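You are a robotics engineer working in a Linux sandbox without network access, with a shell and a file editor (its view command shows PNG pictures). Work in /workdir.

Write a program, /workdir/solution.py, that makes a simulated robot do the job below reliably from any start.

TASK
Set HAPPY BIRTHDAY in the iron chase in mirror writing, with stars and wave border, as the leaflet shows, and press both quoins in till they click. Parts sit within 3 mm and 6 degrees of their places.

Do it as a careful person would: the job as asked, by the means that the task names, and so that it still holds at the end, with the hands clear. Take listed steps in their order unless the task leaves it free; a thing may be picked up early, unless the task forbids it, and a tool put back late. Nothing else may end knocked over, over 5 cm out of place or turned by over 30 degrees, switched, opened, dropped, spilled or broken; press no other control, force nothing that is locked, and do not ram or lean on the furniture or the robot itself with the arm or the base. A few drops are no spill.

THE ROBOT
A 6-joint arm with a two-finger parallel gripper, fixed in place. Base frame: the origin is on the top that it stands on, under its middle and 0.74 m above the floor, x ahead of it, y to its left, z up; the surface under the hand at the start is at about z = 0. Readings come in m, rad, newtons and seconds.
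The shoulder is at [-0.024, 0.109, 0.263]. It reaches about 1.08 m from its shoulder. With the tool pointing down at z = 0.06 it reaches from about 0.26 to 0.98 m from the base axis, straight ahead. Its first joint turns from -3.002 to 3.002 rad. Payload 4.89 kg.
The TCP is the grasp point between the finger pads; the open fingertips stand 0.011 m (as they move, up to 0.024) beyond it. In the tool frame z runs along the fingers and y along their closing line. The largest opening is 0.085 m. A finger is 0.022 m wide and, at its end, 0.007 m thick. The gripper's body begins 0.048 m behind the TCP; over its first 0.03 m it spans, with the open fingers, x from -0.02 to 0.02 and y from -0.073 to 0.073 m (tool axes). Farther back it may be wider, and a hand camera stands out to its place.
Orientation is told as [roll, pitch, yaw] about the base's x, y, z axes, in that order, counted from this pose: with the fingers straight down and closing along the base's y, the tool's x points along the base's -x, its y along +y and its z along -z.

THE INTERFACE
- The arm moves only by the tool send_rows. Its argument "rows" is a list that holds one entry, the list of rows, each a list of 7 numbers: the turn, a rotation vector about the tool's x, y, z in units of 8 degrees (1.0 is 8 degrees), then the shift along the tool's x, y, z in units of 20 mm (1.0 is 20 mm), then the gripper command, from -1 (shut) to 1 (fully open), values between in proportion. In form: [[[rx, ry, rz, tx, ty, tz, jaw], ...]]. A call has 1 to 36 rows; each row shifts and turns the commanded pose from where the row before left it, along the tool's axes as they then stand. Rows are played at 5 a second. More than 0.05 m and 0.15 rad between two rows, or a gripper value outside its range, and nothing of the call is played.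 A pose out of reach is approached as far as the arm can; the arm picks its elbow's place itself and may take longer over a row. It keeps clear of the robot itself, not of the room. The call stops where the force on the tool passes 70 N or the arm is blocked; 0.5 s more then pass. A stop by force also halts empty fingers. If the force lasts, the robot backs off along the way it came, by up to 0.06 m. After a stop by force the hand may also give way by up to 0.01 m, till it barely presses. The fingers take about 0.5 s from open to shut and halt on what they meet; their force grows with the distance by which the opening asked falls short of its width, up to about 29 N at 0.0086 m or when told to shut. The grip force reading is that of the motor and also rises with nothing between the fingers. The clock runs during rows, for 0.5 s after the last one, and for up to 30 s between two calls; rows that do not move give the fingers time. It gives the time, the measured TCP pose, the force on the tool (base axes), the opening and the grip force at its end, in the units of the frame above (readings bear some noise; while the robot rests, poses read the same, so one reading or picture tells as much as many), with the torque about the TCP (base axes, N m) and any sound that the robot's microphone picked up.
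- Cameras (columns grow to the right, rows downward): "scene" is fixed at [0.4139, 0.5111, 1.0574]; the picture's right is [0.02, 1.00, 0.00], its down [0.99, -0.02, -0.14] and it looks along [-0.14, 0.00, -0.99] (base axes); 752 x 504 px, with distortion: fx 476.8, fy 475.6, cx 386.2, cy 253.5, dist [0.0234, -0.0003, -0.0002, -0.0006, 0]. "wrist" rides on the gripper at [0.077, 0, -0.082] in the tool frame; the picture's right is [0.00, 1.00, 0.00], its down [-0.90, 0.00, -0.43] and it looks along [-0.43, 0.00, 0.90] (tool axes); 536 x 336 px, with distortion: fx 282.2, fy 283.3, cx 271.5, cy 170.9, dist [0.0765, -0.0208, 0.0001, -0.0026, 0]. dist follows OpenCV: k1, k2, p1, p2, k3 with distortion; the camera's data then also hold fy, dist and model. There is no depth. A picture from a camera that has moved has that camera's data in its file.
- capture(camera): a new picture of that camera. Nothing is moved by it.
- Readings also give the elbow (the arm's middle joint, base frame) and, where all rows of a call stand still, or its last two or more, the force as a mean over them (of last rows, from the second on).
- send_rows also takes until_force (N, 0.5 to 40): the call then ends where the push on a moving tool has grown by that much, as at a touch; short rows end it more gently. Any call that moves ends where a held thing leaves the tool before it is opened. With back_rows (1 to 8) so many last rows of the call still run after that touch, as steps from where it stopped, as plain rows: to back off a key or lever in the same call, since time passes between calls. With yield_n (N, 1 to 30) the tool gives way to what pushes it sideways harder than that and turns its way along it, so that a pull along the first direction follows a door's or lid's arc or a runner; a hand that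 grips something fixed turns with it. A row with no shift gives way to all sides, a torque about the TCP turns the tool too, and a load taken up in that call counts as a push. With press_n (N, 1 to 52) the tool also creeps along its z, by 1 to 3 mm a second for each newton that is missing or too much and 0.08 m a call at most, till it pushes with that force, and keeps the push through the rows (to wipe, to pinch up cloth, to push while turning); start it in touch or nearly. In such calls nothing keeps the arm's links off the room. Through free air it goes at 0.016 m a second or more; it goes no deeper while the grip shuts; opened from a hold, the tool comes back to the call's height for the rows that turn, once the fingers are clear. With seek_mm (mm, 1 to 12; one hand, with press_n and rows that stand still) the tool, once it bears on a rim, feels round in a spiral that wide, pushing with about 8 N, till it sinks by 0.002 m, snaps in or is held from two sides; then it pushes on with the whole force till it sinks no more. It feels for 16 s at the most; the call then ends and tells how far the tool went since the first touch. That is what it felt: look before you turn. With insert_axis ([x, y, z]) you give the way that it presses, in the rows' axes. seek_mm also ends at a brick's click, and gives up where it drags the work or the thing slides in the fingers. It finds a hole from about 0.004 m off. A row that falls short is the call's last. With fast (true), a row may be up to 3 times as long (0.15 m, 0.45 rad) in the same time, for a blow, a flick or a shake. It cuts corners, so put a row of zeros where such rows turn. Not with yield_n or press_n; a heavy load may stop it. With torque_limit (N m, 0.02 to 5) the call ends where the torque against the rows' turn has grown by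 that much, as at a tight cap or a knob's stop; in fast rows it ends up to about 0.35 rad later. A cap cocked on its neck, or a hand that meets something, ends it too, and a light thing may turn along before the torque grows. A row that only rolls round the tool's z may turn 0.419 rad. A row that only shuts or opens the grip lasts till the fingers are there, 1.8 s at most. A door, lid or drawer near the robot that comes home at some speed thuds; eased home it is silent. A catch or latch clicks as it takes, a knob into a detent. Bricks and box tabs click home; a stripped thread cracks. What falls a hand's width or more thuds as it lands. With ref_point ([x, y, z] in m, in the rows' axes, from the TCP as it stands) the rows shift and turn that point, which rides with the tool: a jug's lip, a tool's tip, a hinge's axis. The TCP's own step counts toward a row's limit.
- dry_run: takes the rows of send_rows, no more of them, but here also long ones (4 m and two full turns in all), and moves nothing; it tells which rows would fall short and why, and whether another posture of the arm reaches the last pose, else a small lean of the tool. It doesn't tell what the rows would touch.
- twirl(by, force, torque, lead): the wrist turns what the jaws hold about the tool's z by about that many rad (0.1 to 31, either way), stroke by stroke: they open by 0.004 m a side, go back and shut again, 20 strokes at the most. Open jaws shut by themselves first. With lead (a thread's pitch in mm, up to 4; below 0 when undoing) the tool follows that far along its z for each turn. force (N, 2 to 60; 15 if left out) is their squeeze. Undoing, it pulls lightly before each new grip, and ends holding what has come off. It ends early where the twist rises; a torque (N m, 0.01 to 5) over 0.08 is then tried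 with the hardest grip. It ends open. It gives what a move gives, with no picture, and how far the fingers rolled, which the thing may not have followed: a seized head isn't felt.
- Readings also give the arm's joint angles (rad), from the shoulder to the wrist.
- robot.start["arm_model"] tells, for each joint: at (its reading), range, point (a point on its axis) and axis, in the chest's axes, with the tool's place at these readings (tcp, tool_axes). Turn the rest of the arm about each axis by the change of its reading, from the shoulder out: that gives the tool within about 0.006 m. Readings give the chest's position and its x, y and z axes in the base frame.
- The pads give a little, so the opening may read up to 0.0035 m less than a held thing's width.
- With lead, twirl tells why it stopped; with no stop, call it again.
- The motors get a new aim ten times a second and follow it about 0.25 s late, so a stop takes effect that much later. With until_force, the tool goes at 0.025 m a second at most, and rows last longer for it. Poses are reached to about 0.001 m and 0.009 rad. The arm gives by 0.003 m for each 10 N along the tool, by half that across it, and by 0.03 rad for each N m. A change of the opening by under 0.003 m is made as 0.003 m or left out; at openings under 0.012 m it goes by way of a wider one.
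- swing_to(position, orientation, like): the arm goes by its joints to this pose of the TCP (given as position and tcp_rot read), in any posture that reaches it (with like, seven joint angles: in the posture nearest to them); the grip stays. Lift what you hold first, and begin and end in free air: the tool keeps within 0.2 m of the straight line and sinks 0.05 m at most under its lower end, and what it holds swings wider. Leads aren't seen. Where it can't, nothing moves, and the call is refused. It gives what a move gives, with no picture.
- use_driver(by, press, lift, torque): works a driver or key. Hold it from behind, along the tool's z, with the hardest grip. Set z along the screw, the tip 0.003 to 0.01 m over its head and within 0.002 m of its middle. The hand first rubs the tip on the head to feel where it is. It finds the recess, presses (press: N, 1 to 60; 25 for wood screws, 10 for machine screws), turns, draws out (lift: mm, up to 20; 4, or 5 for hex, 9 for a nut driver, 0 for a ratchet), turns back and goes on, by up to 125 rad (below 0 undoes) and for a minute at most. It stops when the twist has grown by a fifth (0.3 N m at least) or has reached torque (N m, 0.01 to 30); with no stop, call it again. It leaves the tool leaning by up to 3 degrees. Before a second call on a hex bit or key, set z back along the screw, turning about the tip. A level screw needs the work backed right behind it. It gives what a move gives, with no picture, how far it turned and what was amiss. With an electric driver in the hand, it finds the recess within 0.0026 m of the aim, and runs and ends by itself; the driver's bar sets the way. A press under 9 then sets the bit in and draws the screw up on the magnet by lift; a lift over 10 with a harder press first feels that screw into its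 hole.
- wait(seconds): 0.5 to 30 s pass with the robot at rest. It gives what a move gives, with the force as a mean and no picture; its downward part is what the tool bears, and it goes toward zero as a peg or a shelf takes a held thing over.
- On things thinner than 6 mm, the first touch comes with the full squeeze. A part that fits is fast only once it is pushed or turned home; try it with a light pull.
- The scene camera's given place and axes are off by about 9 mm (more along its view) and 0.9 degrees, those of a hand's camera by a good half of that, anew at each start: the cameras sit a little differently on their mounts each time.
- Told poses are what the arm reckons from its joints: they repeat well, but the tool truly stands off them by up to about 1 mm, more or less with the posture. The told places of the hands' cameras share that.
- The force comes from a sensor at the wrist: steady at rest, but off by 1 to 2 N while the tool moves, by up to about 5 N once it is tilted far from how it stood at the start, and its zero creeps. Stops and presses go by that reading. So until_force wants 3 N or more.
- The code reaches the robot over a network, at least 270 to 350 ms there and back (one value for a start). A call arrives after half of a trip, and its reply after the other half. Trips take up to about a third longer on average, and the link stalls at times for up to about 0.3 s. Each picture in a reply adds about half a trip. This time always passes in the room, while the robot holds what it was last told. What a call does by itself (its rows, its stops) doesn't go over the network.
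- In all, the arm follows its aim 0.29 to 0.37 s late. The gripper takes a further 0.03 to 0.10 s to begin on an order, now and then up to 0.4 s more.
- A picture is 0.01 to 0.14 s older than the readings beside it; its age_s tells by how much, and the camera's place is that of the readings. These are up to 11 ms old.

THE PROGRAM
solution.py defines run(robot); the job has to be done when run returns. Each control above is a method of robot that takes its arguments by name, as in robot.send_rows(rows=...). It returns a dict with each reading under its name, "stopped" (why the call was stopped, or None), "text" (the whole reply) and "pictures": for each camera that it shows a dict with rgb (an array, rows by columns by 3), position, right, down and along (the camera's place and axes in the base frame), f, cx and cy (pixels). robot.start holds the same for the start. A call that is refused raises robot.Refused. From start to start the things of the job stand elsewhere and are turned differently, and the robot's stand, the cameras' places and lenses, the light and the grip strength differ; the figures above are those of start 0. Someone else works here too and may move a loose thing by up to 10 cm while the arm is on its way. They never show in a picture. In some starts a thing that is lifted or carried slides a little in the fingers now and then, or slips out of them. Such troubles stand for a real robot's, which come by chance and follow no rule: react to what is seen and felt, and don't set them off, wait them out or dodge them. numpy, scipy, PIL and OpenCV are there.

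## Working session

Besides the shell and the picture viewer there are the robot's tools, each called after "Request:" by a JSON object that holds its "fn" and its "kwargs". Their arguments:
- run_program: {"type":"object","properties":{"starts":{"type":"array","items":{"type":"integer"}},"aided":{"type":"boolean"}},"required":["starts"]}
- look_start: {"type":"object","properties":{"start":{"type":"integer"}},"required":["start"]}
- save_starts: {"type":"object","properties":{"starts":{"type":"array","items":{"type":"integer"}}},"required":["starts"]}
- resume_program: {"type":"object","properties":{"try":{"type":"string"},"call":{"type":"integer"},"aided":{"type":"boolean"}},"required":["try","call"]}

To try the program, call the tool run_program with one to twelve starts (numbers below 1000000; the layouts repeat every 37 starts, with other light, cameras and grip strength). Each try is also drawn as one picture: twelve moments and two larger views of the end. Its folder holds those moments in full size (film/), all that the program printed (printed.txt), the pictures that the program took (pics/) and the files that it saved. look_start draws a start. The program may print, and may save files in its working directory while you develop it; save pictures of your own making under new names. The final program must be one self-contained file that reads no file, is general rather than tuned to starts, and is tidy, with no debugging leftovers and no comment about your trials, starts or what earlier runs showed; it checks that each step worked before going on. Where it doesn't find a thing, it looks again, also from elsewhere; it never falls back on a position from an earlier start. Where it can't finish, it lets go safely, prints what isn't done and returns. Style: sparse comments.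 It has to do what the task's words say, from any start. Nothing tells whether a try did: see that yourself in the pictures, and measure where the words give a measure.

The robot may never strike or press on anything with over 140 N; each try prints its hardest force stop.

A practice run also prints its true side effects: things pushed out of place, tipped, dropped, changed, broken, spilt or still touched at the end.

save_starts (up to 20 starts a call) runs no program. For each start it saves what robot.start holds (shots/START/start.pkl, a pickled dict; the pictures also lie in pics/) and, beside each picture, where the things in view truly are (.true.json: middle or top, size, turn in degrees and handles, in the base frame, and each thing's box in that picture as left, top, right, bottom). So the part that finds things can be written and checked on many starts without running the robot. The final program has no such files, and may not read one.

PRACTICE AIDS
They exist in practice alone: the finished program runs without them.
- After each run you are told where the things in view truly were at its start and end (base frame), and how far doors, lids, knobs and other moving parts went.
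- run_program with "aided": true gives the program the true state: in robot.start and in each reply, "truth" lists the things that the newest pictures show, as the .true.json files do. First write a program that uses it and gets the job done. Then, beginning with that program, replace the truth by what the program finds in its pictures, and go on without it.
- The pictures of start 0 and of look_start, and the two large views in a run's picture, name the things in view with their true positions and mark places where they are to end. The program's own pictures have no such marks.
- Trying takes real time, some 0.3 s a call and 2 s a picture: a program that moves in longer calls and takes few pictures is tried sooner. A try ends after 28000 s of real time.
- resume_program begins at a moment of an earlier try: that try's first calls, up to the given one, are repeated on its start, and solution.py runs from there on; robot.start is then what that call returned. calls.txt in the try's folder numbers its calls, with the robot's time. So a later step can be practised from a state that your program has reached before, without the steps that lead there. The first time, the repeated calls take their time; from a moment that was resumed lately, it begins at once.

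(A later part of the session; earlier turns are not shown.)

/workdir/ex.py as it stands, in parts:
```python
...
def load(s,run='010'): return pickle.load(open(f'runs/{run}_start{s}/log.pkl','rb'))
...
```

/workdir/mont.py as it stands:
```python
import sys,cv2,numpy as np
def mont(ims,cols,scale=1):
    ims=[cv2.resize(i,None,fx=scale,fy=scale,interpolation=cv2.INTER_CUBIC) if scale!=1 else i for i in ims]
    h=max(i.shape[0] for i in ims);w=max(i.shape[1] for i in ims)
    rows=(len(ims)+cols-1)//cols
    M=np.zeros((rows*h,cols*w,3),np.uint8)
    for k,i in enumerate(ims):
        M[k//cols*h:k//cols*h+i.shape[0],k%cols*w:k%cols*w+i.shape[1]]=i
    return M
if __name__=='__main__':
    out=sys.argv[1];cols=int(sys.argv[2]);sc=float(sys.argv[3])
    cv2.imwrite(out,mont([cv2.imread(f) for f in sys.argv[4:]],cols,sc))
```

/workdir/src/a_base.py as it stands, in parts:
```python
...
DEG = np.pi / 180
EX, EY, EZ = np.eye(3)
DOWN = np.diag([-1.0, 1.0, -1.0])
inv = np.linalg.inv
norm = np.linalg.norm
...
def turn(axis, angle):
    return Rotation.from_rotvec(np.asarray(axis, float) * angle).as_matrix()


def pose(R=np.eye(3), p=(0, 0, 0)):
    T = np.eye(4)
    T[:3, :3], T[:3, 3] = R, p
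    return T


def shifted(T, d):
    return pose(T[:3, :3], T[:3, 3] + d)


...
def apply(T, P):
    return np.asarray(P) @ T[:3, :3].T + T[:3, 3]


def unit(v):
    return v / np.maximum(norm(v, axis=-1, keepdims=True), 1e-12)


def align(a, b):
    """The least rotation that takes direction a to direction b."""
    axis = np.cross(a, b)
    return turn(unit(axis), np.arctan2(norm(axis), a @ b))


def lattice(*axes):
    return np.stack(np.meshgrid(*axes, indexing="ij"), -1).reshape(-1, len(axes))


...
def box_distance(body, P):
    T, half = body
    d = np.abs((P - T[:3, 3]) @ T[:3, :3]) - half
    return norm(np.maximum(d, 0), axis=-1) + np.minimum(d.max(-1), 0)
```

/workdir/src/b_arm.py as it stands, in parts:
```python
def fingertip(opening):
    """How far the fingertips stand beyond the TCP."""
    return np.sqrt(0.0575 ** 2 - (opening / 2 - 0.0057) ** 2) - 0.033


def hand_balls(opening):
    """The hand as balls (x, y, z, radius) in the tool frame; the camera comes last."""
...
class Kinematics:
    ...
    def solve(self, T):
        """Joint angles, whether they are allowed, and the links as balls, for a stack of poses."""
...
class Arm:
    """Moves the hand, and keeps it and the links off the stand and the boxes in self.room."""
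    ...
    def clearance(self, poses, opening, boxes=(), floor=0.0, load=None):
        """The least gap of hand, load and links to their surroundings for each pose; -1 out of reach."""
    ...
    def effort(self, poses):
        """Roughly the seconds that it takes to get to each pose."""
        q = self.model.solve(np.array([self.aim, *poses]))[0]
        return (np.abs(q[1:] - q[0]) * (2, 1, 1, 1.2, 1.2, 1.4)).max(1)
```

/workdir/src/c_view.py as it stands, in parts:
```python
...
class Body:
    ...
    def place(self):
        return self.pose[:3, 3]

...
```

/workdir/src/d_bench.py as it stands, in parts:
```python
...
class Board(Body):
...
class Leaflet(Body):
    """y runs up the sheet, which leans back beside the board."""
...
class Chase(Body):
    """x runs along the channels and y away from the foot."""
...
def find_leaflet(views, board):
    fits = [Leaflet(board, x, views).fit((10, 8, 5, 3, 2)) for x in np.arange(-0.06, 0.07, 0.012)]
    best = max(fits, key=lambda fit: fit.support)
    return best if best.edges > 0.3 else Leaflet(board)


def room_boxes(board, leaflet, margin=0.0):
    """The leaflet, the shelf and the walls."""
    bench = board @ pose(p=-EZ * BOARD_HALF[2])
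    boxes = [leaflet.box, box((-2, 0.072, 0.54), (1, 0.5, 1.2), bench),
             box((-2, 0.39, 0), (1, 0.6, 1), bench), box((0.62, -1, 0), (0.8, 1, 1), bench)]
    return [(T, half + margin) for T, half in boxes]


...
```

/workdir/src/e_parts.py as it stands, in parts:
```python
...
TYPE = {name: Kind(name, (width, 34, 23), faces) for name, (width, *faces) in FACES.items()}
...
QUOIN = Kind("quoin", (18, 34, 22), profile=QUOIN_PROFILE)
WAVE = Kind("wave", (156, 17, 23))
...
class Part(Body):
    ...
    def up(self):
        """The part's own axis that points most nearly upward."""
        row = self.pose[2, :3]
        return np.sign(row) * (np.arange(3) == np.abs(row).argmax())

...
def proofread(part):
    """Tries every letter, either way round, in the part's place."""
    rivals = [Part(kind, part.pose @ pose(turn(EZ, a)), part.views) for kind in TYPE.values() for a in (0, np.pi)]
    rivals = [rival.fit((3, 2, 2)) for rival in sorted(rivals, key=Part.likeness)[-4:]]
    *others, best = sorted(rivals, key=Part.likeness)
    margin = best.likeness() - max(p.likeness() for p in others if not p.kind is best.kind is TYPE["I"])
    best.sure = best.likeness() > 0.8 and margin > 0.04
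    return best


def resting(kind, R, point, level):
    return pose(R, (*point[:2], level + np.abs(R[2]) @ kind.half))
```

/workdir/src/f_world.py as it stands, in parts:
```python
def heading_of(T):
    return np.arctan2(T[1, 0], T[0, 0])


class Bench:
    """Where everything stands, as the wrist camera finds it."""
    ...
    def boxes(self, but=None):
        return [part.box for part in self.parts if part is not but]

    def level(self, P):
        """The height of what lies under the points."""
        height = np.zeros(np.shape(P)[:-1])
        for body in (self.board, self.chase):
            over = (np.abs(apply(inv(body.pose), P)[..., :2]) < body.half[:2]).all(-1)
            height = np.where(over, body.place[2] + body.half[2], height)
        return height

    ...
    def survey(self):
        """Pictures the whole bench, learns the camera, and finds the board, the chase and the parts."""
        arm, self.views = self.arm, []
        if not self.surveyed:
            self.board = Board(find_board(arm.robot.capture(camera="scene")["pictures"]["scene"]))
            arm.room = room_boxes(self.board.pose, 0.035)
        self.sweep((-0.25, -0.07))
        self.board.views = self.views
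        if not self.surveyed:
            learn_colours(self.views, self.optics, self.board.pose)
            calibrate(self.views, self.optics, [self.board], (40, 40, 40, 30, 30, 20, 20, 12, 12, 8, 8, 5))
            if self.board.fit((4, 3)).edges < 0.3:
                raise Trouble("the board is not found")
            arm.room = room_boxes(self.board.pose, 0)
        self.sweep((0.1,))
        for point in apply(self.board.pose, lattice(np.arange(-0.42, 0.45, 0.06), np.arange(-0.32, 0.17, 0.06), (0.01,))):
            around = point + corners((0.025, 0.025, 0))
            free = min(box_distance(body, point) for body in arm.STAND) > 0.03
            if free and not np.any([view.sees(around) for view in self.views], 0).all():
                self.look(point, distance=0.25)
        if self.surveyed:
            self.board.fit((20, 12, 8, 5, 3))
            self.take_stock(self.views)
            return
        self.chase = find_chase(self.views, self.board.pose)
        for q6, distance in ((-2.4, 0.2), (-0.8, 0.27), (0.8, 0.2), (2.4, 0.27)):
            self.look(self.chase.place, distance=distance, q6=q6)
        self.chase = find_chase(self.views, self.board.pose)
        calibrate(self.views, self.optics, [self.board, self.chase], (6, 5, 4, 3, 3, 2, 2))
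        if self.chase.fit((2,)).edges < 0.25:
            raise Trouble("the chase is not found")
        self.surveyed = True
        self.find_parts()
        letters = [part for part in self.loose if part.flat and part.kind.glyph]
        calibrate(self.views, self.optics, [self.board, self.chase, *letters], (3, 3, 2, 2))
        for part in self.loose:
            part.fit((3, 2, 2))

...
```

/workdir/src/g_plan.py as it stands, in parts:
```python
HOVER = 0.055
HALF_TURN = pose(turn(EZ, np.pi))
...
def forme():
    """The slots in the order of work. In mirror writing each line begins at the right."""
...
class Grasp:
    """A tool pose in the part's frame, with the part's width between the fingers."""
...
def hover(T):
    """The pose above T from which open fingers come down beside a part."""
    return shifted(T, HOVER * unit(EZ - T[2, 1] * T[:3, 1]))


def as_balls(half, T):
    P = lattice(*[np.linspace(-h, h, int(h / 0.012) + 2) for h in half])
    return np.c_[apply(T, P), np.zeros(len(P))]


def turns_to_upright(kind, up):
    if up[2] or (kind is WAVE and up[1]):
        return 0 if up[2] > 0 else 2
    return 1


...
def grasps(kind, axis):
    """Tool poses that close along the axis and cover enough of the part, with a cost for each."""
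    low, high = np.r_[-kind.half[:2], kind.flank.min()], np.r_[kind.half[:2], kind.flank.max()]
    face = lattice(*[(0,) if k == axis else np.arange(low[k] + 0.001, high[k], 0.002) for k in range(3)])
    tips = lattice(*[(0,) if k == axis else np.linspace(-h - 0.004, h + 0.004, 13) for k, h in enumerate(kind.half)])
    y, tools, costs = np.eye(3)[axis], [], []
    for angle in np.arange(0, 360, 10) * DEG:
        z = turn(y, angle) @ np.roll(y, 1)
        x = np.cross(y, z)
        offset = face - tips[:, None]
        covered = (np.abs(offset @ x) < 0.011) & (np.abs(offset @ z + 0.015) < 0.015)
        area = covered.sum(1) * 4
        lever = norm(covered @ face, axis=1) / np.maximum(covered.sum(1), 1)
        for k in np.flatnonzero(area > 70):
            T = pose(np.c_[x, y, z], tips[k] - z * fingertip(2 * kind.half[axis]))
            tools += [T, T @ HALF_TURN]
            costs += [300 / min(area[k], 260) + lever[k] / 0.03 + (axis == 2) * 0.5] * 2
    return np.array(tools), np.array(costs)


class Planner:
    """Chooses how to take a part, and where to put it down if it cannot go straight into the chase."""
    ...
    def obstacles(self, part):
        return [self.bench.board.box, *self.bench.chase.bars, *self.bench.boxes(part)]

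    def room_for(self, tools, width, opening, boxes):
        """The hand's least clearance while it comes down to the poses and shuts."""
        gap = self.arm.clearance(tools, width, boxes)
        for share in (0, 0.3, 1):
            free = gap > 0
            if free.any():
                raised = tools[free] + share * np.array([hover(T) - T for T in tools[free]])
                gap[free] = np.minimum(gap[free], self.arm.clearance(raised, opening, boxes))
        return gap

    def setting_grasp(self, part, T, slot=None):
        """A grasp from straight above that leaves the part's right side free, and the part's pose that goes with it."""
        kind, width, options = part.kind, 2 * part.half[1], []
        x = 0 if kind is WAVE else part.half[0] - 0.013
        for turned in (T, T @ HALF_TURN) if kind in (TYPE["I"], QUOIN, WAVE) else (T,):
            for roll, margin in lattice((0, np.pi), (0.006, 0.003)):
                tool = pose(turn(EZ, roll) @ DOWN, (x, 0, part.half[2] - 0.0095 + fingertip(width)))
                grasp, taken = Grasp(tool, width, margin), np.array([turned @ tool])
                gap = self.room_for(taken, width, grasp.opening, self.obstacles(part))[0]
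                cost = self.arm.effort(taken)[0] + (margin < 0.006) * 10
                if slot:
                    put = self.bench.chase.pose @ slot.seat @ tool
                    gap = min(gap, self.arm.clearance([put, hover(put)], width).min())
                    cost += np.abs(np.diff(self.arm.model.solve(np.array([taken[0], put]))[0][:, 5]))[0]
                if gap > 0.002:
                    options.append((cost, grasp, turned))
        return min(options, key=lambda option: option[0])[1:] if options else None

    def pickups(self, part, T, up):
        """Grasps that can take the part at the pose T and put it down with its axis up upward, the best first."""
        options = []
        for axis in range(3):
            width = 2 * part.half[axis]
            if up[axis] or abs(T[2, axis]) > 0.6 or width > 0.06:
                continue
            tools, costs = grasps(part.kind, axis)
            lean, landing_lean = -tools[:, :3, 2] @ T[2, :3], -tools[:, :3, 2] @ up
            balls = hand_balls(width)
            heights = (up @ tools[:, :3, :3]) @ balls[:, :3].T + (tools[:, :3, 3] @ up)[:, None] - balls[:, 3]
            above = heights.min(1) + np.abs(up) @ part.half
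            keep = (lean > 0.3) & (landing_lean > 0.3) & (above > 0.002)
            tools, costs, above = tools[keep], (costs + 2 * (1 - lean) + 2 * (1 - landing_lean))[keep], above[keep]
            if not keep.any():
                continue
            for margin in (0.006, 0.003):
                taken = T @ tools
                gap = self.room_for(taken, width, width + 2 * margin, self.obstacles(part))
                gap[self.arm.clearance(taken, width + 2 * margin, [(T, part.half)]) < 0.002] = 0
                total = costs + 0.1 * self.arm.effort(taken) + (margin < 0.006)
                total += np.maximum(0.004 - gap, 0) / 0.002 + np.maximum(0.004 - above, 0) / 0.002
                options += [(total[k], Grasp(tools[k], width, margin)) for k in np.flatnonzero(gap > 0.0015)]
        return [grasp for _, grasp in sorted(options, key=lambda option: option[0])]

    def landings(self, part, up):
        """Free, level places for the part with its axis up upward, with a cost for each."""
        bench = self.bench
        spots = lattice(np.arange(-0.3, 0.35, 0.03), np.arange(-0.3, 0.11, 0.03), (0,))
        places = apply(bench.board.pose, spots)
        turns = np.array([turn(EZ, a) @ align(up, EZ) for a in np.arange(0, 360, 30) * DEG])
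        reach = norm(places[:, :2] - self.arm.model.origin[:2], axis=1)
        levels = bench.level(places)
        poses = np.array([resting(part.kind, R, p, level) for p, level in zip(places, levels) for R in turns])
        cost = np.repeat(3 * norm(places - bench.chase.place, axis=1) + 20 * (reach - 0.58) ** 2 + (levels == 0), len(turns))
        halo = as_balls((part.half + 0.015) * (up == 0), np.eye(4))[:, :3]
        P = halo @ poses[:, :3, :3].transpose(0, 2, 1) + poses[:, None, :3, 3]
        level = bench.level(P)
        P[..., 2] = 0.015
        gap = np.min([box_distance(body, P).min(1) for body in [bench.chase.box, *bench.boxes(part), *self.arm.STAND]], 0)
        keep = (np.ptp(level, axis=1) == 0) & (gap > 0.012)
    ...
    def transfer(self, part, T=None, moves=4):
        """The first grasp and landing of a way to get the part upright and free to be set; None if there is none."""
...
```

View /workdir/v/a.png

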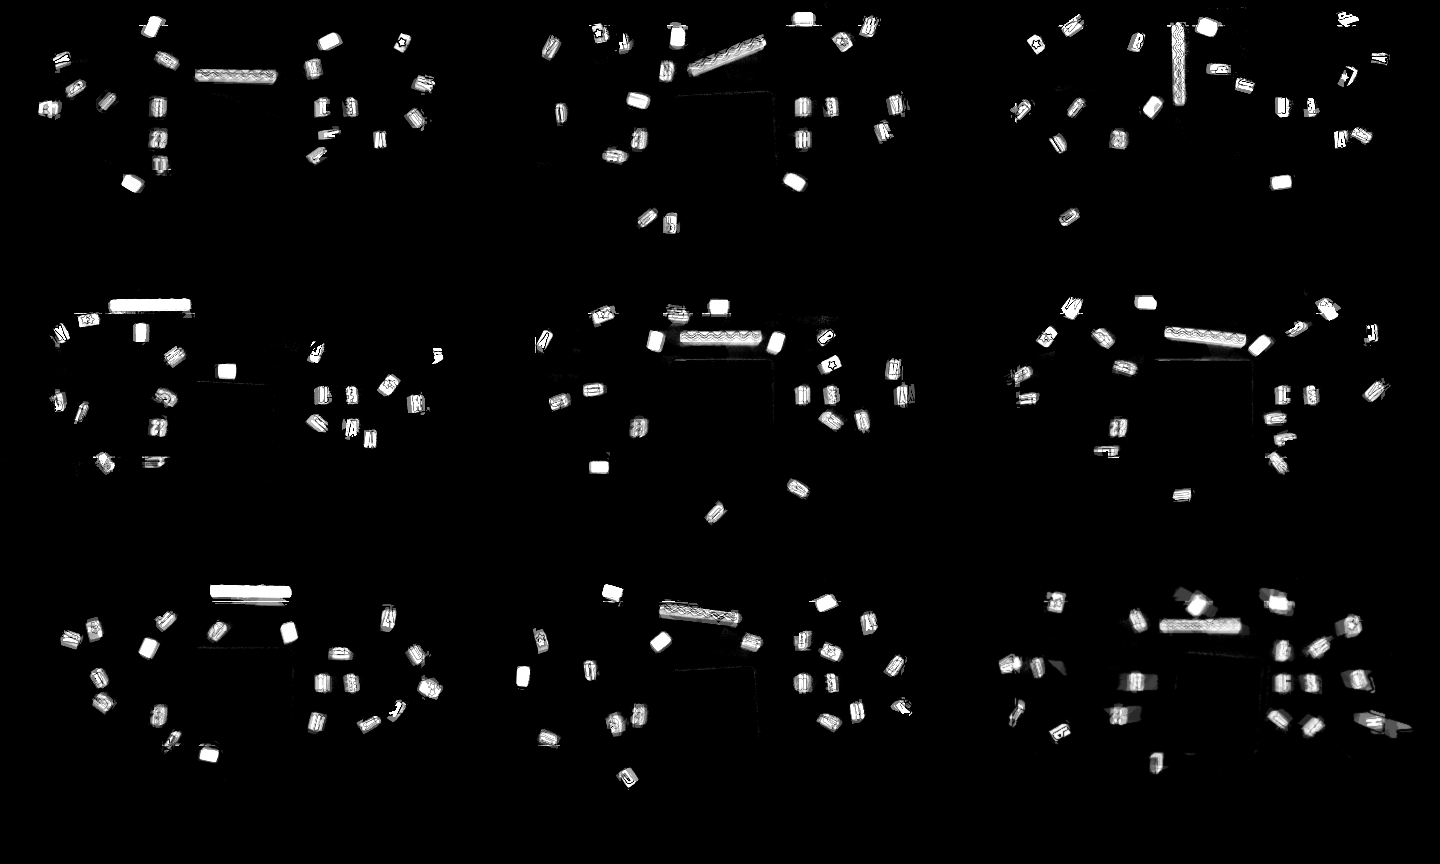

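```bash
cd /workdir; python3 - <<'E'
p='/workdir/src/f_world.py';s=open(p).read()
s=s.replace("arm.room = room_boxes(self.board.pose, 0.035)","arm.room = room_boxes(self.board.pose, Leaflet(self.board.pose), 0.035)")
s=s.replace("""            arm.room = room_boxes(self.board.pose, 0)
""","""            arm.room = room_boxes(self.board.pose, Leaflet(self.board.pose))
""")
s=s.replace("""        self.surveyed = True
""","""        self.surveyed = True
        arm.room = room_boxes(self.board.pose, find_leaflet(self.views, self.board.pose))
""")
open(p,'w').write(s)
p='/workdir/src/e_parts.py';s=open(p).read()
s=s.replace("""if not p.kind is best.kind is TYPE["I"])""","""if p.kind is not best.kind or p.kind.name not in "INS")""")
open(p,'w').write(s)
p='/workdir/src/g_plan.py';s=open(p).read()
s=s.replace("""    low, high = np.r_[-kind.half[:2], kind.flank.min()], np.r_[kind.half[:2], kind.flank.max()]
""","""    low, high = np.r_[-kind.half[:2], kind.flank.min() if axis == 0 else -kind.half[2]], np.r_[kind.half[:2], kind.flank.max()]
""")
open(p,'w').write(s)
E
cat > t_plan2.py <<'E'
exec(open('/workdir/ex.py').read())
class R:pass
def world(s):
    st=pickle.load(open(f'shots/{s}/start.pkl','rb'));r=R();r.start=st;arm=Arm(r);b=Bench(arm);T={}
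    for c in('scene','wrist'):
        for t in json.load(open(f'shots/{s}/pics/000_{c}.true.json'))['things']:T[(t['name'],tuple(t['centre']))]=t
    C=pickle.load(open('cal_b.pkl','rb'))
    b.board=Board(C[s][0]);L=Leaflet(b.board.pose);L.pose=pickle.load(open('cal_l.pkl','rb'))[s];L.edges=1;arm.room=room_boxes(b.board.pose,L)
    b.chase=Chase(C[s][1],[])
    for n,x,y in(('S',-.165,-.085),('N',.165,-.02),('E',.222,-.02)):b.loose.append(Part(TYPE[n],b.board.pose@pose(p=(x,y,.016))))
    return arm,b,Planner(b)
def sample(b,rng):
    while 1:
        kind=[TYPE['I'],TYPE['D'],TYPE['*'],QUOIN,QUOIN,WAVE][rng.integers(6)]
        R=[np.eye(3),np.eye(3),turn(EY,np.pi/2),turn(EY,-np.pi/2),turn(EY,np.pi),turn(EX,np.pi/2)][rng.integers(6)] if kind is not WAVE else turn(EX,np.pi/2*rng.choice([0,0,1,3,2]))
        gap=rng.random()<.25
        p=apply(b.board.pose,(rng.uniform(-.4,.4),rng.uniform(.15,.17) if gap else rng.uniform(-.27,.18),0))
        a=heading_of(b.board.pose)+(rng.integers(4)*np.pi/2 if gap else rng.uniform(0,7))
        T=resting(kind,turn(EZ,a)@R,p,float(b.level(p)));P=apply(T,lattice(*[np.linspace(-h,h,int(h/.004)+2) for h in kind.half]))
        if b.level(p)>.02 or min(box_distance(x,P).min() for x in[b.board.box,b.chase.box,*b.boxes(),*b.arm.room,*b.arm.STAND])<-.0005:continue
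        return Part(kind,T)
if __name__=='__main__':
  n=f=0;tt=[]
  for s in map(int,sys.argv[2:]):
    arm,b,pl=world(s);rng=np.random.default_rng(s)
    for i in range(int(sys.argv[1])):
        part=sample(b,rng);b.loose.append(part);t0=time.time()
        ok=(part.up[2]>0 and pl.setting_grasp(part,part.pose)) or pl.transfer(part);how=''
        if not ok and hasattr(pl,'shove'):how='shove' if pl.shove(part) else 'STUCK'
        tt.append(time.time()-t0);n+=1
        if not ok:
            f+=1;q=inv(b.board.pose)@part.pose
            print(s,part.kind.name,'up',part.up.astype(int),'at',(q[:3,3]*1e3).round(),'long',round(np.degrees(np.arctan2(*q[1::-1,int(part.kind is not WAVE)])))%180,'reach',round(norm(part.place[:2]-arm.model.origin[:2]),2),'chase',round(box_distance(b.chase.box,part.place)*1e3),round(tt[-1],1),how)
        b.loose.remove(part)
  print(f,'of',n,np.percentile(tt,[50,90,100]))
E
export OMP_NUM_THREADS=1 OPENBLAS_NUM_THREADS=1; (timeout 550 python3 t_plan2.py 50 2 4 5 6 > o1.txt 2>&1 & timeout 550 python3 t_plan2.py 50 8 22 25 31 > o2.txt 2>&1; wait); cat o1.txt o2.txt
```

```text
2 I up [0 0 1] at [  9. 131.  16.] long 41 reach 0.62 chase 142 1.4 
2 quoin up [0 0 1] at [ 91. 103.  16.] long 110 reach 0.67 chase 147 1.3 
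2 quoin up [1 0 0] at [-35. 134.  14.] long 65 reach 0.58 chase 130 1.7 
2 I up [-1  0  0] at [74. 75. 11.] long 73 reach 0.65 chase 114 1.3 
2 * up [-1  0  0] at [-255.  162.    6.] long 90 reach 0.44 chase 248 3.7 
2 * up [0 0 1] at [  5. 164.   7.] long 1 reach 0.63 chase 171 0.8 
2 quoin up [ 0  0 -1] at [-354.  170.    7.] long 0 reach 0.4 chase 335 0.2 
2 * up [0 0 1] at [-88. 157.   7.] long 0 reach 0.55 chase 153 0.7 
2 * up [ 0  0 -1] at [-172.  139.   16.] long 116 reach 0.48 chase 172 1.9 
2 quoin up [0 0 1] at [-35. 163.   7.] long 0 reach 0.6 chase 159 0.9 
2 I up [1 0 0] at [37. 87. 11.] long 73 reach 0.62 chase 111 0.7 
2 quoin up [ 0  0 -1] at [ 374. -250.    6.] long 84 reach 0.89 chase 299 1.4 
2 quoin up [1 0 0] at [325. 163.   4.] long 90 reach 0.91 chase 307 3.1 
2 * up [0 0 1] at [-28.  98.  16.] long 137 reach 0.57 chase 98 0.9 
2 quoin up [-1  0  0] at [-207. -201.    4.] long 67 reach 0.3 chase 97 2.5 
2 quoin up [-1  0  0] at [168.  62.  13.] long 120 reach 0.73 chase 138 4.0 
2 D up [0 0 1] at [ 14. 164.   7.] long 0 reach 0.64 chase 174 0.9 
2 I up [-1  0  0] at [190. 127.  10.] long 135 reach 0.77 chase 205 0.9 
2 quoin up [ 0  0 -1] at [-10. 131.  16.] long 8 reach 0.6 chase 135 2.6 
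2 I up [ 0  0 -1] at [-188. -265.    7.] long 88 reach 0.33 chase 132 1.4 
2 D up [0 1 0] at [-277.  159.   13.] long 126 reach 0.43 chase 264 0.7 
2 quoin up [ 0  0 -1] at [ 390. -159.    6.] long 150 reach 0.9 chase 281 1.8 
2 quoin up [0 0 1] at [ 21. 158.   7.] long 0 reach 0.64 chase 172 0.8 
2 quoin up [-1  0  0] at [ 187. -244.    4.] long 26 reach 0.7 chase 123 4.2 
2 I up [-1  0  0] at [223. 107.  10.] long 50 reach 0.8 chase 201 0.8 
2 * up [-1  0  0] at [315. 156.   6.] long 0 reach 0.9 chase 294 2.8 
2 I up [0 0 1] at [-151.  164.    7.] long 0 reach 0.51 chase 181 0.7 
2 quoin up [0 0 1] at [-211. -196.    6.] long 139 reach 0.3 chase 98 0.7 
2 quoin up [1 0 0] at [-37.  55.  14.] long 132 reach 0.54 chase 54 3.2 
2 quoin up [1 0 0] at [362.  79.  13.] long 142 reach 0.92 chase 280 3.9 
2 * up [ 0  0 -1] at [ 253. -116.   16.] long 58 reach 0.77 chase 137 2.9 
2 quoin up [1 0 0] at [ 127. -169.    4.] long 52 reach 0.64 chase 40 3.3 
2 quoin up [ 0  0 -1] at [-139. -229.    6.] long 23 reach 0.37 chase 79 3.3 
2 * up [0 1 0] at [-70.  81.  22.] long 126 reach 0.52 chase 75 6.6 
2 I up [ 0  0 -1] at [-296.    4.   16.] long 147 reach 0.3 chase 217 1.2 
2 quoin up [0 0 1] at [  96. -211.    6.] long 164 reach 0.61 chase 26 1.3 
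2 quoin up [0 1 0] at [ 300. -179.   12.] long 126 reach 0.81 chase 204 5.6 
2 * up [ 0  0 -1] at [146.  67.  16.] long 83 reach 0.71 chase 133 2.4 
4 I up [1 0 0] at [351.  -8.  10.] long 17 reach 0.93 chase 248 1.1 
4 I up [-1  0  0] at [365. 136.  11.] long 68 reach 1.01 chase 292 1.4 
4 D up [ 0  0 -1] at [352. 155.   7.] long 0 reach 1.01 chase 289 1.4 
4 I up [-1  0  0] at [-370.  165.    2.] long 0 reach 0.54 chase 318 1.8 
5 * up [ 0  0 -1] at [392. 165.   7.] long 0 reach 1.01 chase 412 2.0 
5 I up [1 0 0] at [-181.  -50.   10.] long 100 reach 0.4 chase 65 1.5 
5 I up [ 0  0 -1] at [125. 154.   7.] long 0 reach 0.77 chase 246 2.0 
5 I up [1 0 0] at [ 254. -263.    2.] long 104 reach 0.77 chase 179 1.6 
5 I up [-1  0  0] at [234. 169.   2.] long 0 reach 0.87 chase 305 1.6 
6 quoin up [ 0  0 -1] at [-234.  167.    7.] long 90 reach 0.53 chase 208 1.0 
6 I up [ 0  0 -1] at [ 34. 121.  16.] long 163 reach 0.7 chase 123 2.8 
6 quoin up [ 0  0 -1] at [366. 170.   6.] long 90 reach 1.02 chase 347 0.8 
6 quoin up [ 0  0 -1] at [-300.   -6.   16.] long 118 reach 0.36 chase 196 1.9 
6 D up [ 0  0 -1] at [-199.  -35.   16.] long 159 reach 0.42 chase 94 3.5 
6 I up [-1  0  0] at [-216.  122.   11.] long 160 reach 0.51 chase 163 1.1 
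6 wave up [0 0 1] at [-82. 156.   7.] long 0 reach 0.63 chase 152 0.3 
6 I up [-1  0  0] at [-346. -123.   11.] long 168 reach 0.25 chase 236 1.0 
6 I up [ 0  0 -1] at [357. -55.  16.] long 174 reach 0.94 chase 295 1.9 
6 quoin up [1 0 0] at [-354.  159.    5.] long 0 reach 0.46 chase 294 0.4 
6 quoin up [ 0  0 -1] at [ 363. -112.   15.] long 63 reach 0.93 chase 303 1.6 
58 of 200 [0.889 2.062 6.588]
8 I up [-1  0  0] at [-102. -222.    1.] long 102 reach 0.46 chase 103 1.3 
8 I up [-1  0  0] at [ 198. -130.   11.] long 90 reach 0.77 chase 97 1.1 
8 wave up [ 0  0 -1] at [-127.  153.    7.] long 0 reach 0.59 chase 108 0.9 
8 I up [1 0 0] at [ 207. -240.    2.] long 101 reach 0.77 chase 161 0.7 
8 quoin up [ 0  0 -1] at [248. 162.   7.] long 171 reach 0.91 chase 186 1.5 
8 quoin up [ 0  0 -1] at [ -68. -249.    6.] long 117 reach 0.49 chase 130 1.5 
22 quoin up [-1  0  0] at [-329.  163.    4.] long 90 reach 0.47 chase 256 0.2 
22 wave up [0 0 1] at [-18. 157.   7.] long 0 reach 0.68 chase 108 0.2 
22 * up [ 0  0 -1] at [279. -34.  16.] long 50 reach 0.87 chase 178 1.6 
22 I up [1 0 0] at [-379.  154.    1.] long 17 reach 0.44 chase 298 0.7 
22 I up [-1  0  0] at [385. 157.   2.] long 0 reach 1.03 chase 304 0.6 
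22 quoin up [1 0 0] at [374. 163.   5.] long 90 reach 1.02 chase 295 0.7 
22 quoin up [-1  0  0] at [398. -23.   5.] long 175 reach 0.98 chase 297 0.7 
22 quoin up [-1  0  0] at [-317.  165.    4.] long 0 reach 0.48 chase 246 0.2 
22 I up [ 0  0 -1] at [-239.   40.   16.] long 142 reach 0.43 chase 139 1.5 
22 I up [-1  0  0] at [-263.  168.    1.] long 90 reach 0.51 chase 202 0.6 
22 I up [1 0 0] at [ 281. -121.   11.] long 156 reach 0.85 chase 180 0.7 
22 I up [1 0 0] at [-354.   82.   10.] long 3 reach 0.39 chase 256 0.8 
22 quoin up [ 0  0 -1] at [-397.  163.    6.] long 90 reach 0.44 chase 318 0.7 
22 wave up [ 0  0 -1] at [-252.  163.    7.] long 0 reach 0.52 chase 189 0.7 
22 I up [-1  0  0] at [200. -83.  11.] long 92 reach 0.78 chase 99 0.8 
25 I up [1 0 0] at [ 230. -215.    1.] long 1 reach 0.76 chase 161 1.1 
25 I up [-1  0  0] at [  99. -218.    1.] long 135 reach 0.63 chase 99 1.7 
25 I up [ 0  0 -1] at [  8. 140.  16.] long 131 reach 0.72 chase 91 2.8 
25 I up [-1  0  0] at [382. 169.   2.] long 0 reach 1.04 chase 305 0.8 
25 I up [ 0  0 -1] at [ 187. -199.    7.] long 81 reach 0.72 chase 118 2.4 
25 I up [ 0  0 -1] at [ 183. -114.   16.] long 42 reach 0.74 chase 82 3.4 
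25 I up [ 0  0 -1] at [-232.  165.    7.] long 90 reach 0.59 chase 175 1.7 
31 quoin up [ 0  0 -1] at [-259.  170.    6.] long 90 reach 0.58 chase 228 1.2 
31 I up [1 0 0] at [-49.  35.  11.] long 118 reach 0.61 chase 30 1.8 
31 wave up [0 0 1] at [340.  31.  16.] long 106 reach 0.94 chase 278 0.0 
31 quoin up [ 0  0 -1] at [-260.  160.    6.] long 19 reach 0.57 chase 221 1.2 
31 I up [-1  0  0] at [-322.  -89.   10.] long 114 reach 0.33 chase 223 1.8 
33 of 200 [0.653 1.671 3.376]
```

```bash
cd /workdir; python3 - <<'E'
p='/workdir/src/g_plan.py';s=open(p).read()
a=s.index("    def setting_grasp(");b=s.index("    def pickups(")
s=s[:a]+'''    def setting_grasps(self, kind, slot):
        """Grasps from above that leave the part's right side free and can reach the slot, if one is given."""
        width, found = 2 * kind.half[1], []
        for pitch in np.array([0, -10, 10, -20, 20]) * DEG:
            tip = np.array([0 if kind is WAVE else kind.half[0] - 0.013, 0, kind.half[2] - 0.0095 + 0.011 * abs(pitch)])
            for roll in (0, np.pi):
                R = turn(EY, pitch) @ turn(EZ, roll) @ DOWN
                tool = pose(R, tip - R[:, 2] * fingertip(width))
                put = self.bench.chase.pose @ slot.seat @ tool if slot else None
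                if not slot or self.arm.clearance([put, hover(put)], width).min() > 0.002:
                    found += [Grasp(tool, width, margin) for margin in (0.006, 0.003)]
            if found:
                break
        return found

    def setting_grasp(self, part, slot):
        """The best grasp that takes the part straight to the slot, or None; a part may count as turned round."""
        options = []
        for T in (part.pose, part.pose @ HALF_TURN) if part.kind in (TYPE["I"], QUOIN, WAVE) else (part.pose,):
            for grasp in self.setting_grasps(part.kind, slot):
                ends = np.array([T, self.bench.chase.pose @ slot.seat]) @ grasp.tool
                if self.room_for(ends[:1], grasp, self.obstacles(part))[0] > 0.002:
                    roll = np.ptp(self.arm.model.solve(ends)[0][:, 5])
                    options.append((self.arm.effort(ends)[0] + roll - 2000 * grasp.opening, grasp, T))
        if not options:
            return None
        _, grasp, part.pose = min(options, key=lambda option: option[0])
        return grasp

'''+s[b:]
a=s.index("    def room_for(");b=s.index("    def setting_grasps(")
s=s[:a]+'''    def room_for(self, tools, grasp, boxes):
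        """The hand's least clearance while it comes down to the poses and shuts."""
        gap = self.arm.clearance(tools, grasp.width, boxes)
        for share in (0, 0.3, 1):
            free = gap > 0
            if free.any():
                raised = tools[free] + share * (hover(tools[free]) - tools[free])
                gap[free] = np.minimum(gap[free], self.arm.clearance(raised, grasp.opening, boxes))
        return gap

'''+s[b:]
s=s.replace('''    return shifted(T, HOVER * unit(EZ - T[2, 1] * T[:3, 1]))''','''    raised = np.array(T)
    raised[..., :3, 3] += HOVER * unit(EZ - T[..., 2:3, 1] * T[..., :3, 1])
    return raised''')
a=s.index("    def pickups(")
s=s[:a]+'''    def pickups(self, part, T, up):
        """For each direction the best grasp that takes the part at the pose T and can land it with its axis up upward."""
        options = []
        for axis in range(3):
            width = 2 * part.half[axis]
            if up[axis] or abs(T[2, axis]) > 0.6 or width > 0.06:
                continue
            tools, costs = grasps(part.kind, axis)
            lean, landing_lean = -tools[:, :3, 2] @ T[2, :3], -tools[:, :3, 2] @ up
            balls = hand_balls(width)
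            heights = (up @ tools[:, :3, :3]) @ balls[:, :3].T + (tools[:, :3, 3] @ up)[:, None] - balls[:, 3]
            above = heights.min(1) + np.abs(up) @ part.half
            keep = (lean > 0.3) & (landing_lean > 0.3) & (above > 0.002)
            tools, costs, above = tools[keep], (costs + 2 * (1 - lean) + 2 * (1 - landing_lean))[keep], above[keep]
            if not keep.any():
                continue
            for margin in (0.006, 0.003):
                taken, jaws = T @ tools, Grasp(None, width, margin)
                gap = self.room_for(taken, jaws, self.obstacles(part))
                gap[self.arm.clearance(taken, jaws.opening, [(T, part.half)]) < 0.001] = 0
                total = costs + 0.1 * self.arm.effort(taken) + (margin < 0.006)
                total += np.maximum(0.004 - gap, 0) / 0.002 + np.maximum(0.004 - above, 0) / 0.002
                options += [(total[k], Grasp(tools[k], width, margin)) for k in np.flatnonzero(gap > 0.0015)]
        best = {}
        for _, grasp in sorted(options, key=lambda option: option[0]):
            best.setdefault(grasp.tool[:3, :3].tobytes(), grasp)
        return list(best.values())

    def landings(self, part, up):
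        """Free, level places for the part with its axis up upward, with a cost for each."""
        bench = self.bench
        spots = lattice(np.arange(-0.3, 0.35, 0.03), np.arange(-0.3, 0.11, 0.03), (0,))
        places = apply(bench.board.pose, spots)
        turns = np.array([turn(EZ, a) @ align(up, EZ) for a in np.arange(0, 360, 30) * DEG])
        reach = norm(places[:, :2] - self.arm.model.origin[:2], axis=1)
        levels = bench.level(places)
        poses = np.array([resting(part.kind, R, p, level) for p, level in zip(places, levels) for R in turns])
        cost = np.repeat(3 * norm(places - bench.chase.place, axis=1) + 20 * (reach - 0.58) ** 2 + (levels == 0), len(turns))
        halo = as_balls((part.half + 0.015) * (up == 0), np.eye(4))[:, :3]
        P = halo @ poses[:, :3, :3].transpose(0, 2, 1) + poses[:, None, :3, 3]
        level = bench.level(P)
        P[..., 2] = 0.015
        gap = np.min([box_distance(body, P).min(1) for body in [bench.chase.box, *bench.boxes(part), *self.arm.STAND]], 0)
        keep = (np.ptp(level, axis=1) == 0) & (gap > 0.012)
        return poses[keep], (cost + np.maximum(0.04 - gap, 0) / 0.015)[keep]

    def transfers(self, part, T, up, slot):
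        """Yields grasps, each with a pose in which it can put the part down; an upright part can be set from there."""
        options = self.pickups(part, T, up)
        if not options:
            return
        boxes, (poses, cost) = self.obstacles(part), self.landings(part, up)
        if up[2] > 0:
            free = np.zeros(len(poses), bool)
            for grasp in self.setting_grasps(part.kind, slot)[::2]:
                free |= self.room_for(poses @ grasp.tool, grasp, boxes) > 0.0025
                free &= self.arm.clearance(hover(poses @ grasp.tool), grasp.opening) > 0.02
            poses, cost = poses[free], cost[free]
        for grasp in options if len(poses) else ():
            put = poses @ grasp.tool
            good = self.arm.clearance(hover(put), grasp.opening, boxes, 0.02) > 0.012
            good &= self.arm.clearance(put, grasp.width, boxes) > 0.0015
            good &= self.arm.clearance(put, grasp.width + 0.008, boxes) > 0.0015
            q = self.arm.model.solve(np.array([T @ grasp.tool, *put]))[0]
            total = cost + 0.2 * np.abs(q[1:] - q[0]).max(1) + 2 * np.maximum(np.abs(q[1:, 5]) - 2.6, 0)
            for k in [k for k in np.argsort(total) if good[k]][:12:6]:
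                yield grasp, poses[k]

    def transfer(self, part, slot, T=None, moves=4):
        """The first grasp and landing of a way to get the part upright and free to be set; None if there is none."""
        T = part.pose if T is None else T
        now = Part(part.kind, T).up
        turns = turns_to_upright(part.kind, now)
        ups = [[EZ], [EZ], [EX, -EX]][turns]
        for up in ups + [now] * (0 < turns < moves):
            for grasp, landing in islice(self.transfers(part, T, up, slot), 8):
                if up[2] > 0 or self.transfer(part, slot, landing, turns_to_upright(part.kind, up)):
                    return grasp, landing
        return None
'''
s=s.replace("""                free |= self.room_for(poses @ grasp.tool, grasp, boxes) > 0.0025
                free &= self.arm.clearance(hover(poses @ grasp.tool), grasp.opening) > 0.02
""","""                taken = poses @ grasp.tool
                free |= (self.room_for(taken, grasp, boxes) > 0.005) & (self.arm.clearance(hover(taken), grasp.opening) > 0.02)
""")
s=s.replace("roll - 2000 * grasp.opening","roll + 10 * (grasp.opening < grasp.width + 0.01)")
open(p,'w').write(s)
p='/workdir/t_plan2.py';s=open(p).read()
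s=s.replace("ok=(part.up[2]>0 and pl.setting_grasp(part,part.pose)) or pl.transfer(part);how=''","sl=[x for x in forme() if x.kind is part.kind][0];ok=(part.up[2]>0 and pl.setting_grasp(part,sl)) or pl.transfer(part,sl);how=''").replace("pl.shove(part)","pl.shove(part,sl)")
open(p,'w').write(s)
E
export OMP_NUM_THREADS=1 OPENBLAS_NUM_THREADS=1; (timeout 550 python3 t_plan2.py 50 2 4 5 6 > o1.txt 2>&1 & timeout 550 python3 t_plan2.py 50 8 22 25 31 > o2.txt 2>&1; wait); cat o1.txt o2.txt | cut -c1-100
```

```text
2 quoin up [1 0 0] at [-35. 134.  14.] long 65 reach 0.58 chase 130 4.5 
2 I up [-1  0  0] at [74. 75. 11.] long 73 reach 0.65 chase 114 3.8 
2 quoin up [ 0  0 -1] at [-354.  170.    7.] long 0 reach 0.4 chase 335 0.3 
2 * up [ 0  0 -1] at [-172.  139.   16.] long 116 reach 0.48 chase 172 2.9 
2 I up [1 0 0] at [37. 87. 11.] long 73 reach 0.62 chase 111 3.7 
2 quoin up [ 0  0 -1] at [ 374. -250.    6.] long 84 reach 0.89 chase 299 7.3 
2 I up [-1  0  0] at [190. 127.  10.] long 135 reach 0.77 chase 205 3.5 
2 I up [ 0  0 -1] at [-188. -265.    7.] long 88 reach 0.33 chase 132 1.5 
2 D up [0 1 0] at [-277.  159.   13.] long 126 reach 0.43 chase 264 0.8 
2 I up [-1  0  0] at [223. 107.  10.] long 50 reach 0.8 chase 201 3.7 
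2 quoin up [ 0  0 -1] at [-139. -229.    6.] long 23 reach 0.37 chase 79 6.1 
2 I up [ 0  0 -1] at [-296.    4.   16.] long 147 reach 0.3 chase 217 3.0 
4 I up [1 0 0] at [351.  -8.  10.] long 17 reach 0.93 chase 248 3.6 
4 I up [-1  0  0] at [365. 136.  11.] long 68 reach 1.01 chase 292 5.0 
4 D up [ 0  0 -1] at [352. 155.   7.] long 0 reach 1.01 chase 289 1.9 
4 I up [-1  0  0] at [-370.  165.    2.] long 0 reach 0.54 chase 318 5.4 
5 * up [ 0  0 -1] at [392. 165.   7.] long 0 reach 1.01 chase 412 1.6 
5 I up [1 0 0] at [-181.  -50.   10.] long 100 reach 0.4 chase 65 3.2 
5 I up [ 0  0 -1] at [125. 154.   7.] long 0 reach 0.77 chase 246 3.0 
5 I up [1 0 0] at [ 254. -263.    2.] long 104 reach 0.77 chase 179 3.8 
5 I up [-1  0  0] at [234. 169.   2.] long 0 reach 0.87 chase 305 3.4 
6 quoin up [ 0  0 -1] at [-234.  167.    7.] long 90 reach 0.53 chase 208 1.0 
6 I up [ 0  0 -1] at [ 34. 121.  16.] long 163 reach 0.7 chase 123 4.9 
6 quoin up [ 0  0 -1] at [366. 170.   6.] long 90 reach 1.02 chase 347 0.9 
6 quoin up [ 0  0 -1] at [-300.   -6.   16.] long 118 reach 0.36 chase 196 3.2 
6 D up [ 0  0 -1] at [-199.  -35.   16.] long 159 reach 0.42 chase 94 6.2 
6 I up [-1  0  0] at [-216.  122.   11.] long 160 reach 0.51 chase 163 2.5 
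6 wave up [0 0 1] at [-82. 156.   7.] long 0 reach 0.63 chase 152 0.2 
6 I up [-1  0  0] at [-346. -123.   11.] long 168 reach 0.25 chase 236 2.3 
6 I up [ 0  0 -1] at [357. -55.  16.] long 174 reach 0.94 chase 295 4.7 
6 quoin up [1 0 0] at [-354.  159.    5.] long 0 reach 0.46 chase 294 0.2 
6 quoin up [ 0  0 -1] at [ 363. -112.   15.] long 63 reach 0.93 chase 303 4.9 
6 quoin up [1 0 0] at [357.  98.  13.] long 141 reach 0.98 chase 310 2.3 
6 D up [0 1 0] at [-253.  165.   13.] long 23 reach 0.52 chase 219 3.0 
34 of 200 [2.089 3.812 7.31 ]
8 I up [-1  0  0] at [-102. -222.    1.] long 102 reach 0.46 chase 103 3.7 
8 I up [-1  0  0] at [ 198. -130.   11.] long 90 reach 0.77 chase 97 3.1 
8 wave up [ 0  0 -1] at [-127.  153.    7.] long 0 reach 0.59 chase 108 1.0 
8 I up [1 0 0] at [ 207. -240.    2.] long 101 reach 0.77 chase 161 3.6 
8 quoin up [ 0  0 -1] at [189. 136.  16.] long 122 reach 0.84 chase 124 5.8 
8 * up [ 0  0 -1] at [294. 163.   7.] long 90 reach 0.95 chase 223 5.2 
8 quoin up [ 0  0 -1] at [ -68. -249.    6.] long 117 reach 0.49 chase 130 6.8 
8 quoin up [ 0  0 -1] at [  33. -243.    7.] long 115 reach 0.59 chase 124 7.2 
22 quoin up [-1  0  0] at [-329.  163.    4.] long 90 reach 0.47 chase 256 0.4 
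22 wave up [0 0 1] at [-18. 157.   7.] long 0 reach 0.68 chase 108 0.3 
22 I up [1 0 0] at [-379.  154.    1.] long 17 reach 0.44 chase 298 2.6 
22 I up [-1  0  0] at [385. 157.   2.] long 0 reach 1.03 chase 304 1.8 
22 quoin up [1 0 0] at [374. 163.   5.] long 90 reach 1.02 chase 295 3.4 
22 quoin up [-1  0  0] at [-317.  165.    4.] long 0 reach 0.48 chase 246 0.4 
22 I up [ 0  0 -1] at [-239.   40.   16.] long 142 reach 0.43 chase 139 7.1 
22 I up [-1  0  0] at [-263.  168.    1.] long 90 reach 0.51 chase 202 1.9 
22 I up [1 0 0] at [ 281. -121.   11.] long 156 reach 0.85 chase 180 3.6 
22 I up [1 0 0] at [-354.   82.   10.] long 3 reach 0.39 chase 256 3.7 
22 quoin up [0 1 0] at [-148.  101.   21.] long 178 reach 0.54 chase 70 5.3 
22 quoin up [ 0  0 -1] at [-397.  163.    6.] long 90 reach 0.44 chase 318 1.3 
22 quoin up [ 0  0 -1] at [296.  12.  16.] long 134 reach 0.89 chase 195 8.0 
22 wave up [ 0  0 -1] at [-252.  163.    7.] long 0 reach 0.52 chase 189 1.0 
22 quoin up [0 1 0] at [-377.  163.   12.] long 178 reach 0.45 chase 300 4.2 
22 I up [-1  0  0] at [200. -83.  11.] long 92 reach 0.78 chase 99 3.4 
25 I up [1 0 0] at [ 230. -215.    1.] long 1 reach 0.76 chase 161 4.7 
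25 I up [-1  0  0] at [  99. -218.    1.] long 135 reach 0.63 chase 99 3.6 
25 I up [ 0  0 -1] at [  8. 140.  16.] long 131 reach 0.72 chase 91 6.5 
25 I up [-1  0  0] at [382. 169.   2.] long 0 reach 1.04 chase 305 2.2 
25 I up [ 0  0 -1] at [ 187. -199.    7.] long 81 reach 0.72 chase 118 9.1 
25 I up [ 0  0 -1] at [ 183. -114.   16.] long 42 reach 0.74 chase 82 19.6 
25 I up [ 0  0 -1] at [-232.  165.    7.] long 90 reach 0.59 chase 175 4.8 
31 quoin up [ 0  0 -1] at [-259.  170.    6.] long 90 reach 0.58 chase 228 4.2 
31 I up [1 0 0] at [-49.  35.  11.] long 118 reach 0.61 chase 30 4.6 
31 wave up [0 0 1] at [340.  31.  16.] long 106 reach 0.94 chase 278 0.0 
31 quoin up [ 0  0 -1] at [-260.  160.    6.] long 19 reach 0.57 chase 221 3.9 
31 I up [-1  0  0] at [-322.  -89.   10.] long 114 reach 0.33 chase 223 3.2 
36 of 200 [ 2.557  4.606 19.628]
```

```bash
cd /workdir; cat > t6.py <<'E'
exec(open('/workdir/t_plan2.py').read().split("if __name__")[0])
arm,b,pl=world(25)
for kind in(TYPE['I'],QUOIN,TYPE['D']):
  for R,up in((turn(EY,np.pi/2),EZ),(turn(EY,np.pi),EX),(turn(EX,np.pi/2),EZ)):
    p=apply(b.board.pose,(.099,-.218,0));T=resting(kind,turn(EZ,heading_of(b.board.pose)+np.pi/4)@R,p,0);part=Part(kind,T)
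    G=pl.pickups(part,T,up);print(kind.name,part.up,[(round(g.width*1e3),round(np.degrees(np.arccos(-(T@g.tool)[2,2]))*np.sign((T@g.tool)[2,0]))) for g in G])
    poses,cost=pl.landings(part,up)
    for g in G:
        put=poses@g.tool;bx=pl.obstacles(part)
        print('   ',len(poses),(arm.clearance(hover(put),g.opening,bx,.02)>.012).sum(),(arm.clearance(put,g.width,bx)>.0015).sum(),(arm.clearance(put,g.width+.008,bx)>.0015).sum(),arm.clearance(put,g.width,bx).max().round(4))
E
python3 t6.py
```

```text
I [-1.  0.  0.] []
I [-0.  0. -1.] [(34, -30), (34, 50), (34, 60), (34, -40)]
    1894 1082 946 946 0.0031
    1894 1416 1279 1279 0.0023
    1894 1496 1499 1499 0.0022
    1894 1316 1337 1337 0.0026
I [0. 1. 0.] [(12, 50), (12, 60), (12, 70), (12, -30), (12, -50), (12, -40), (12, 40), (12, -20)]
    1982 1458 1382 1382 0.0044
    1982 1549 1556 1556 0.006
    1982 1646 1630 1630 0.0052
    1982 1132 1054 1054 0.0046
    1982 1539 1544 1544 0.0044
    1982 1379 1388 1388 0.0057
    1982 1360 940 940 0.0082
    1982 686 451 450 0.0089
quoin [-1.  0.  0.] [(34, -30), (34, 60), (34, -40), (34, 50), (34, -20), (34, 40)]
    1930 1101 973 976 0.004
    1930 1509 1516 1516 0.0055
    1930 1323 1351 1351 0.0051
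    1930 1425 1309 1309 0.0039
    1930 664 444 443 0.0082
    1930 1339 866 866 0.0076
quoin [-0.  0. -1.] [(34, 60), (34, 50), (34, -30), (34, -40), (34, -20), (34, -50), (34, 40)]
    1896 1498 1501 1501 0.0035
    1896 1412 1295 1295 0.0041
    1896 1085 952 954 0.0038
    1896 1308 1338 1338 0.0049
    1896 651 442 442 0.0073
    1896 1473 1478 1478 0.0041
    1896 1325 857 857 0.0071
quoin [0. 1. 0.] [(18, 50), (18, 60), (18, 70), (18, -40), (18, -30), (18, -50), (18, 40), (18, -20)]
    1930 1414 1334 1334 0.0039
    1930 1500 1508 1508 0.0055
    1930 1597 1581 1581 0.0047
    1930 1337 1350 1350 0.0051
    1930 1106 1017 1019 0.004
    1930 1493 1496 1496 0.0039
    1930 1320 917 917 0.0076
    1930 664 441 437 0.0082
D [-1.  0.  0.] [(34, 60), (34, -30), (34, -40), (34, 50), (34, -20)]
    1930 1511 1516 1516 0.0034
    1930 1103 983 988 0.0046
    1930 1320 1342 1343 0.0031
    1930 1430 1316 1316 0.0044
    1930 653 441 439 0.0063
D [-0.  0. -1.] [(34, 60), (34, -30), (34, -40), (34, 50), (34, -20)]
    1894 1496 1499 1499 0.003
    1894 1082 946 946 0.0031
    1894 1307 1337 1337 0.0042
    1894 1420 1307 1307 0.0035
    1894 648 440 439 0.0065
D [0. 1. 0.] [(17, 50), (17, 60), (17, 70), (17, -30), (17, -50), (17, -40), (17, 40), (17, -20)]
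    1930 1414 1337 1337 0.0044
    1930 1500 1508 1508 0.006
    1930 1597 1581 1581 0.0052
    1930 1109 1027 1026 0.0046
    1930 1493 1497 1497 0.0044
    1930 1338 1351 1351 0.0057
    1930 1322 922 922 0.0082
    1930 669 449 448 0.0089
```

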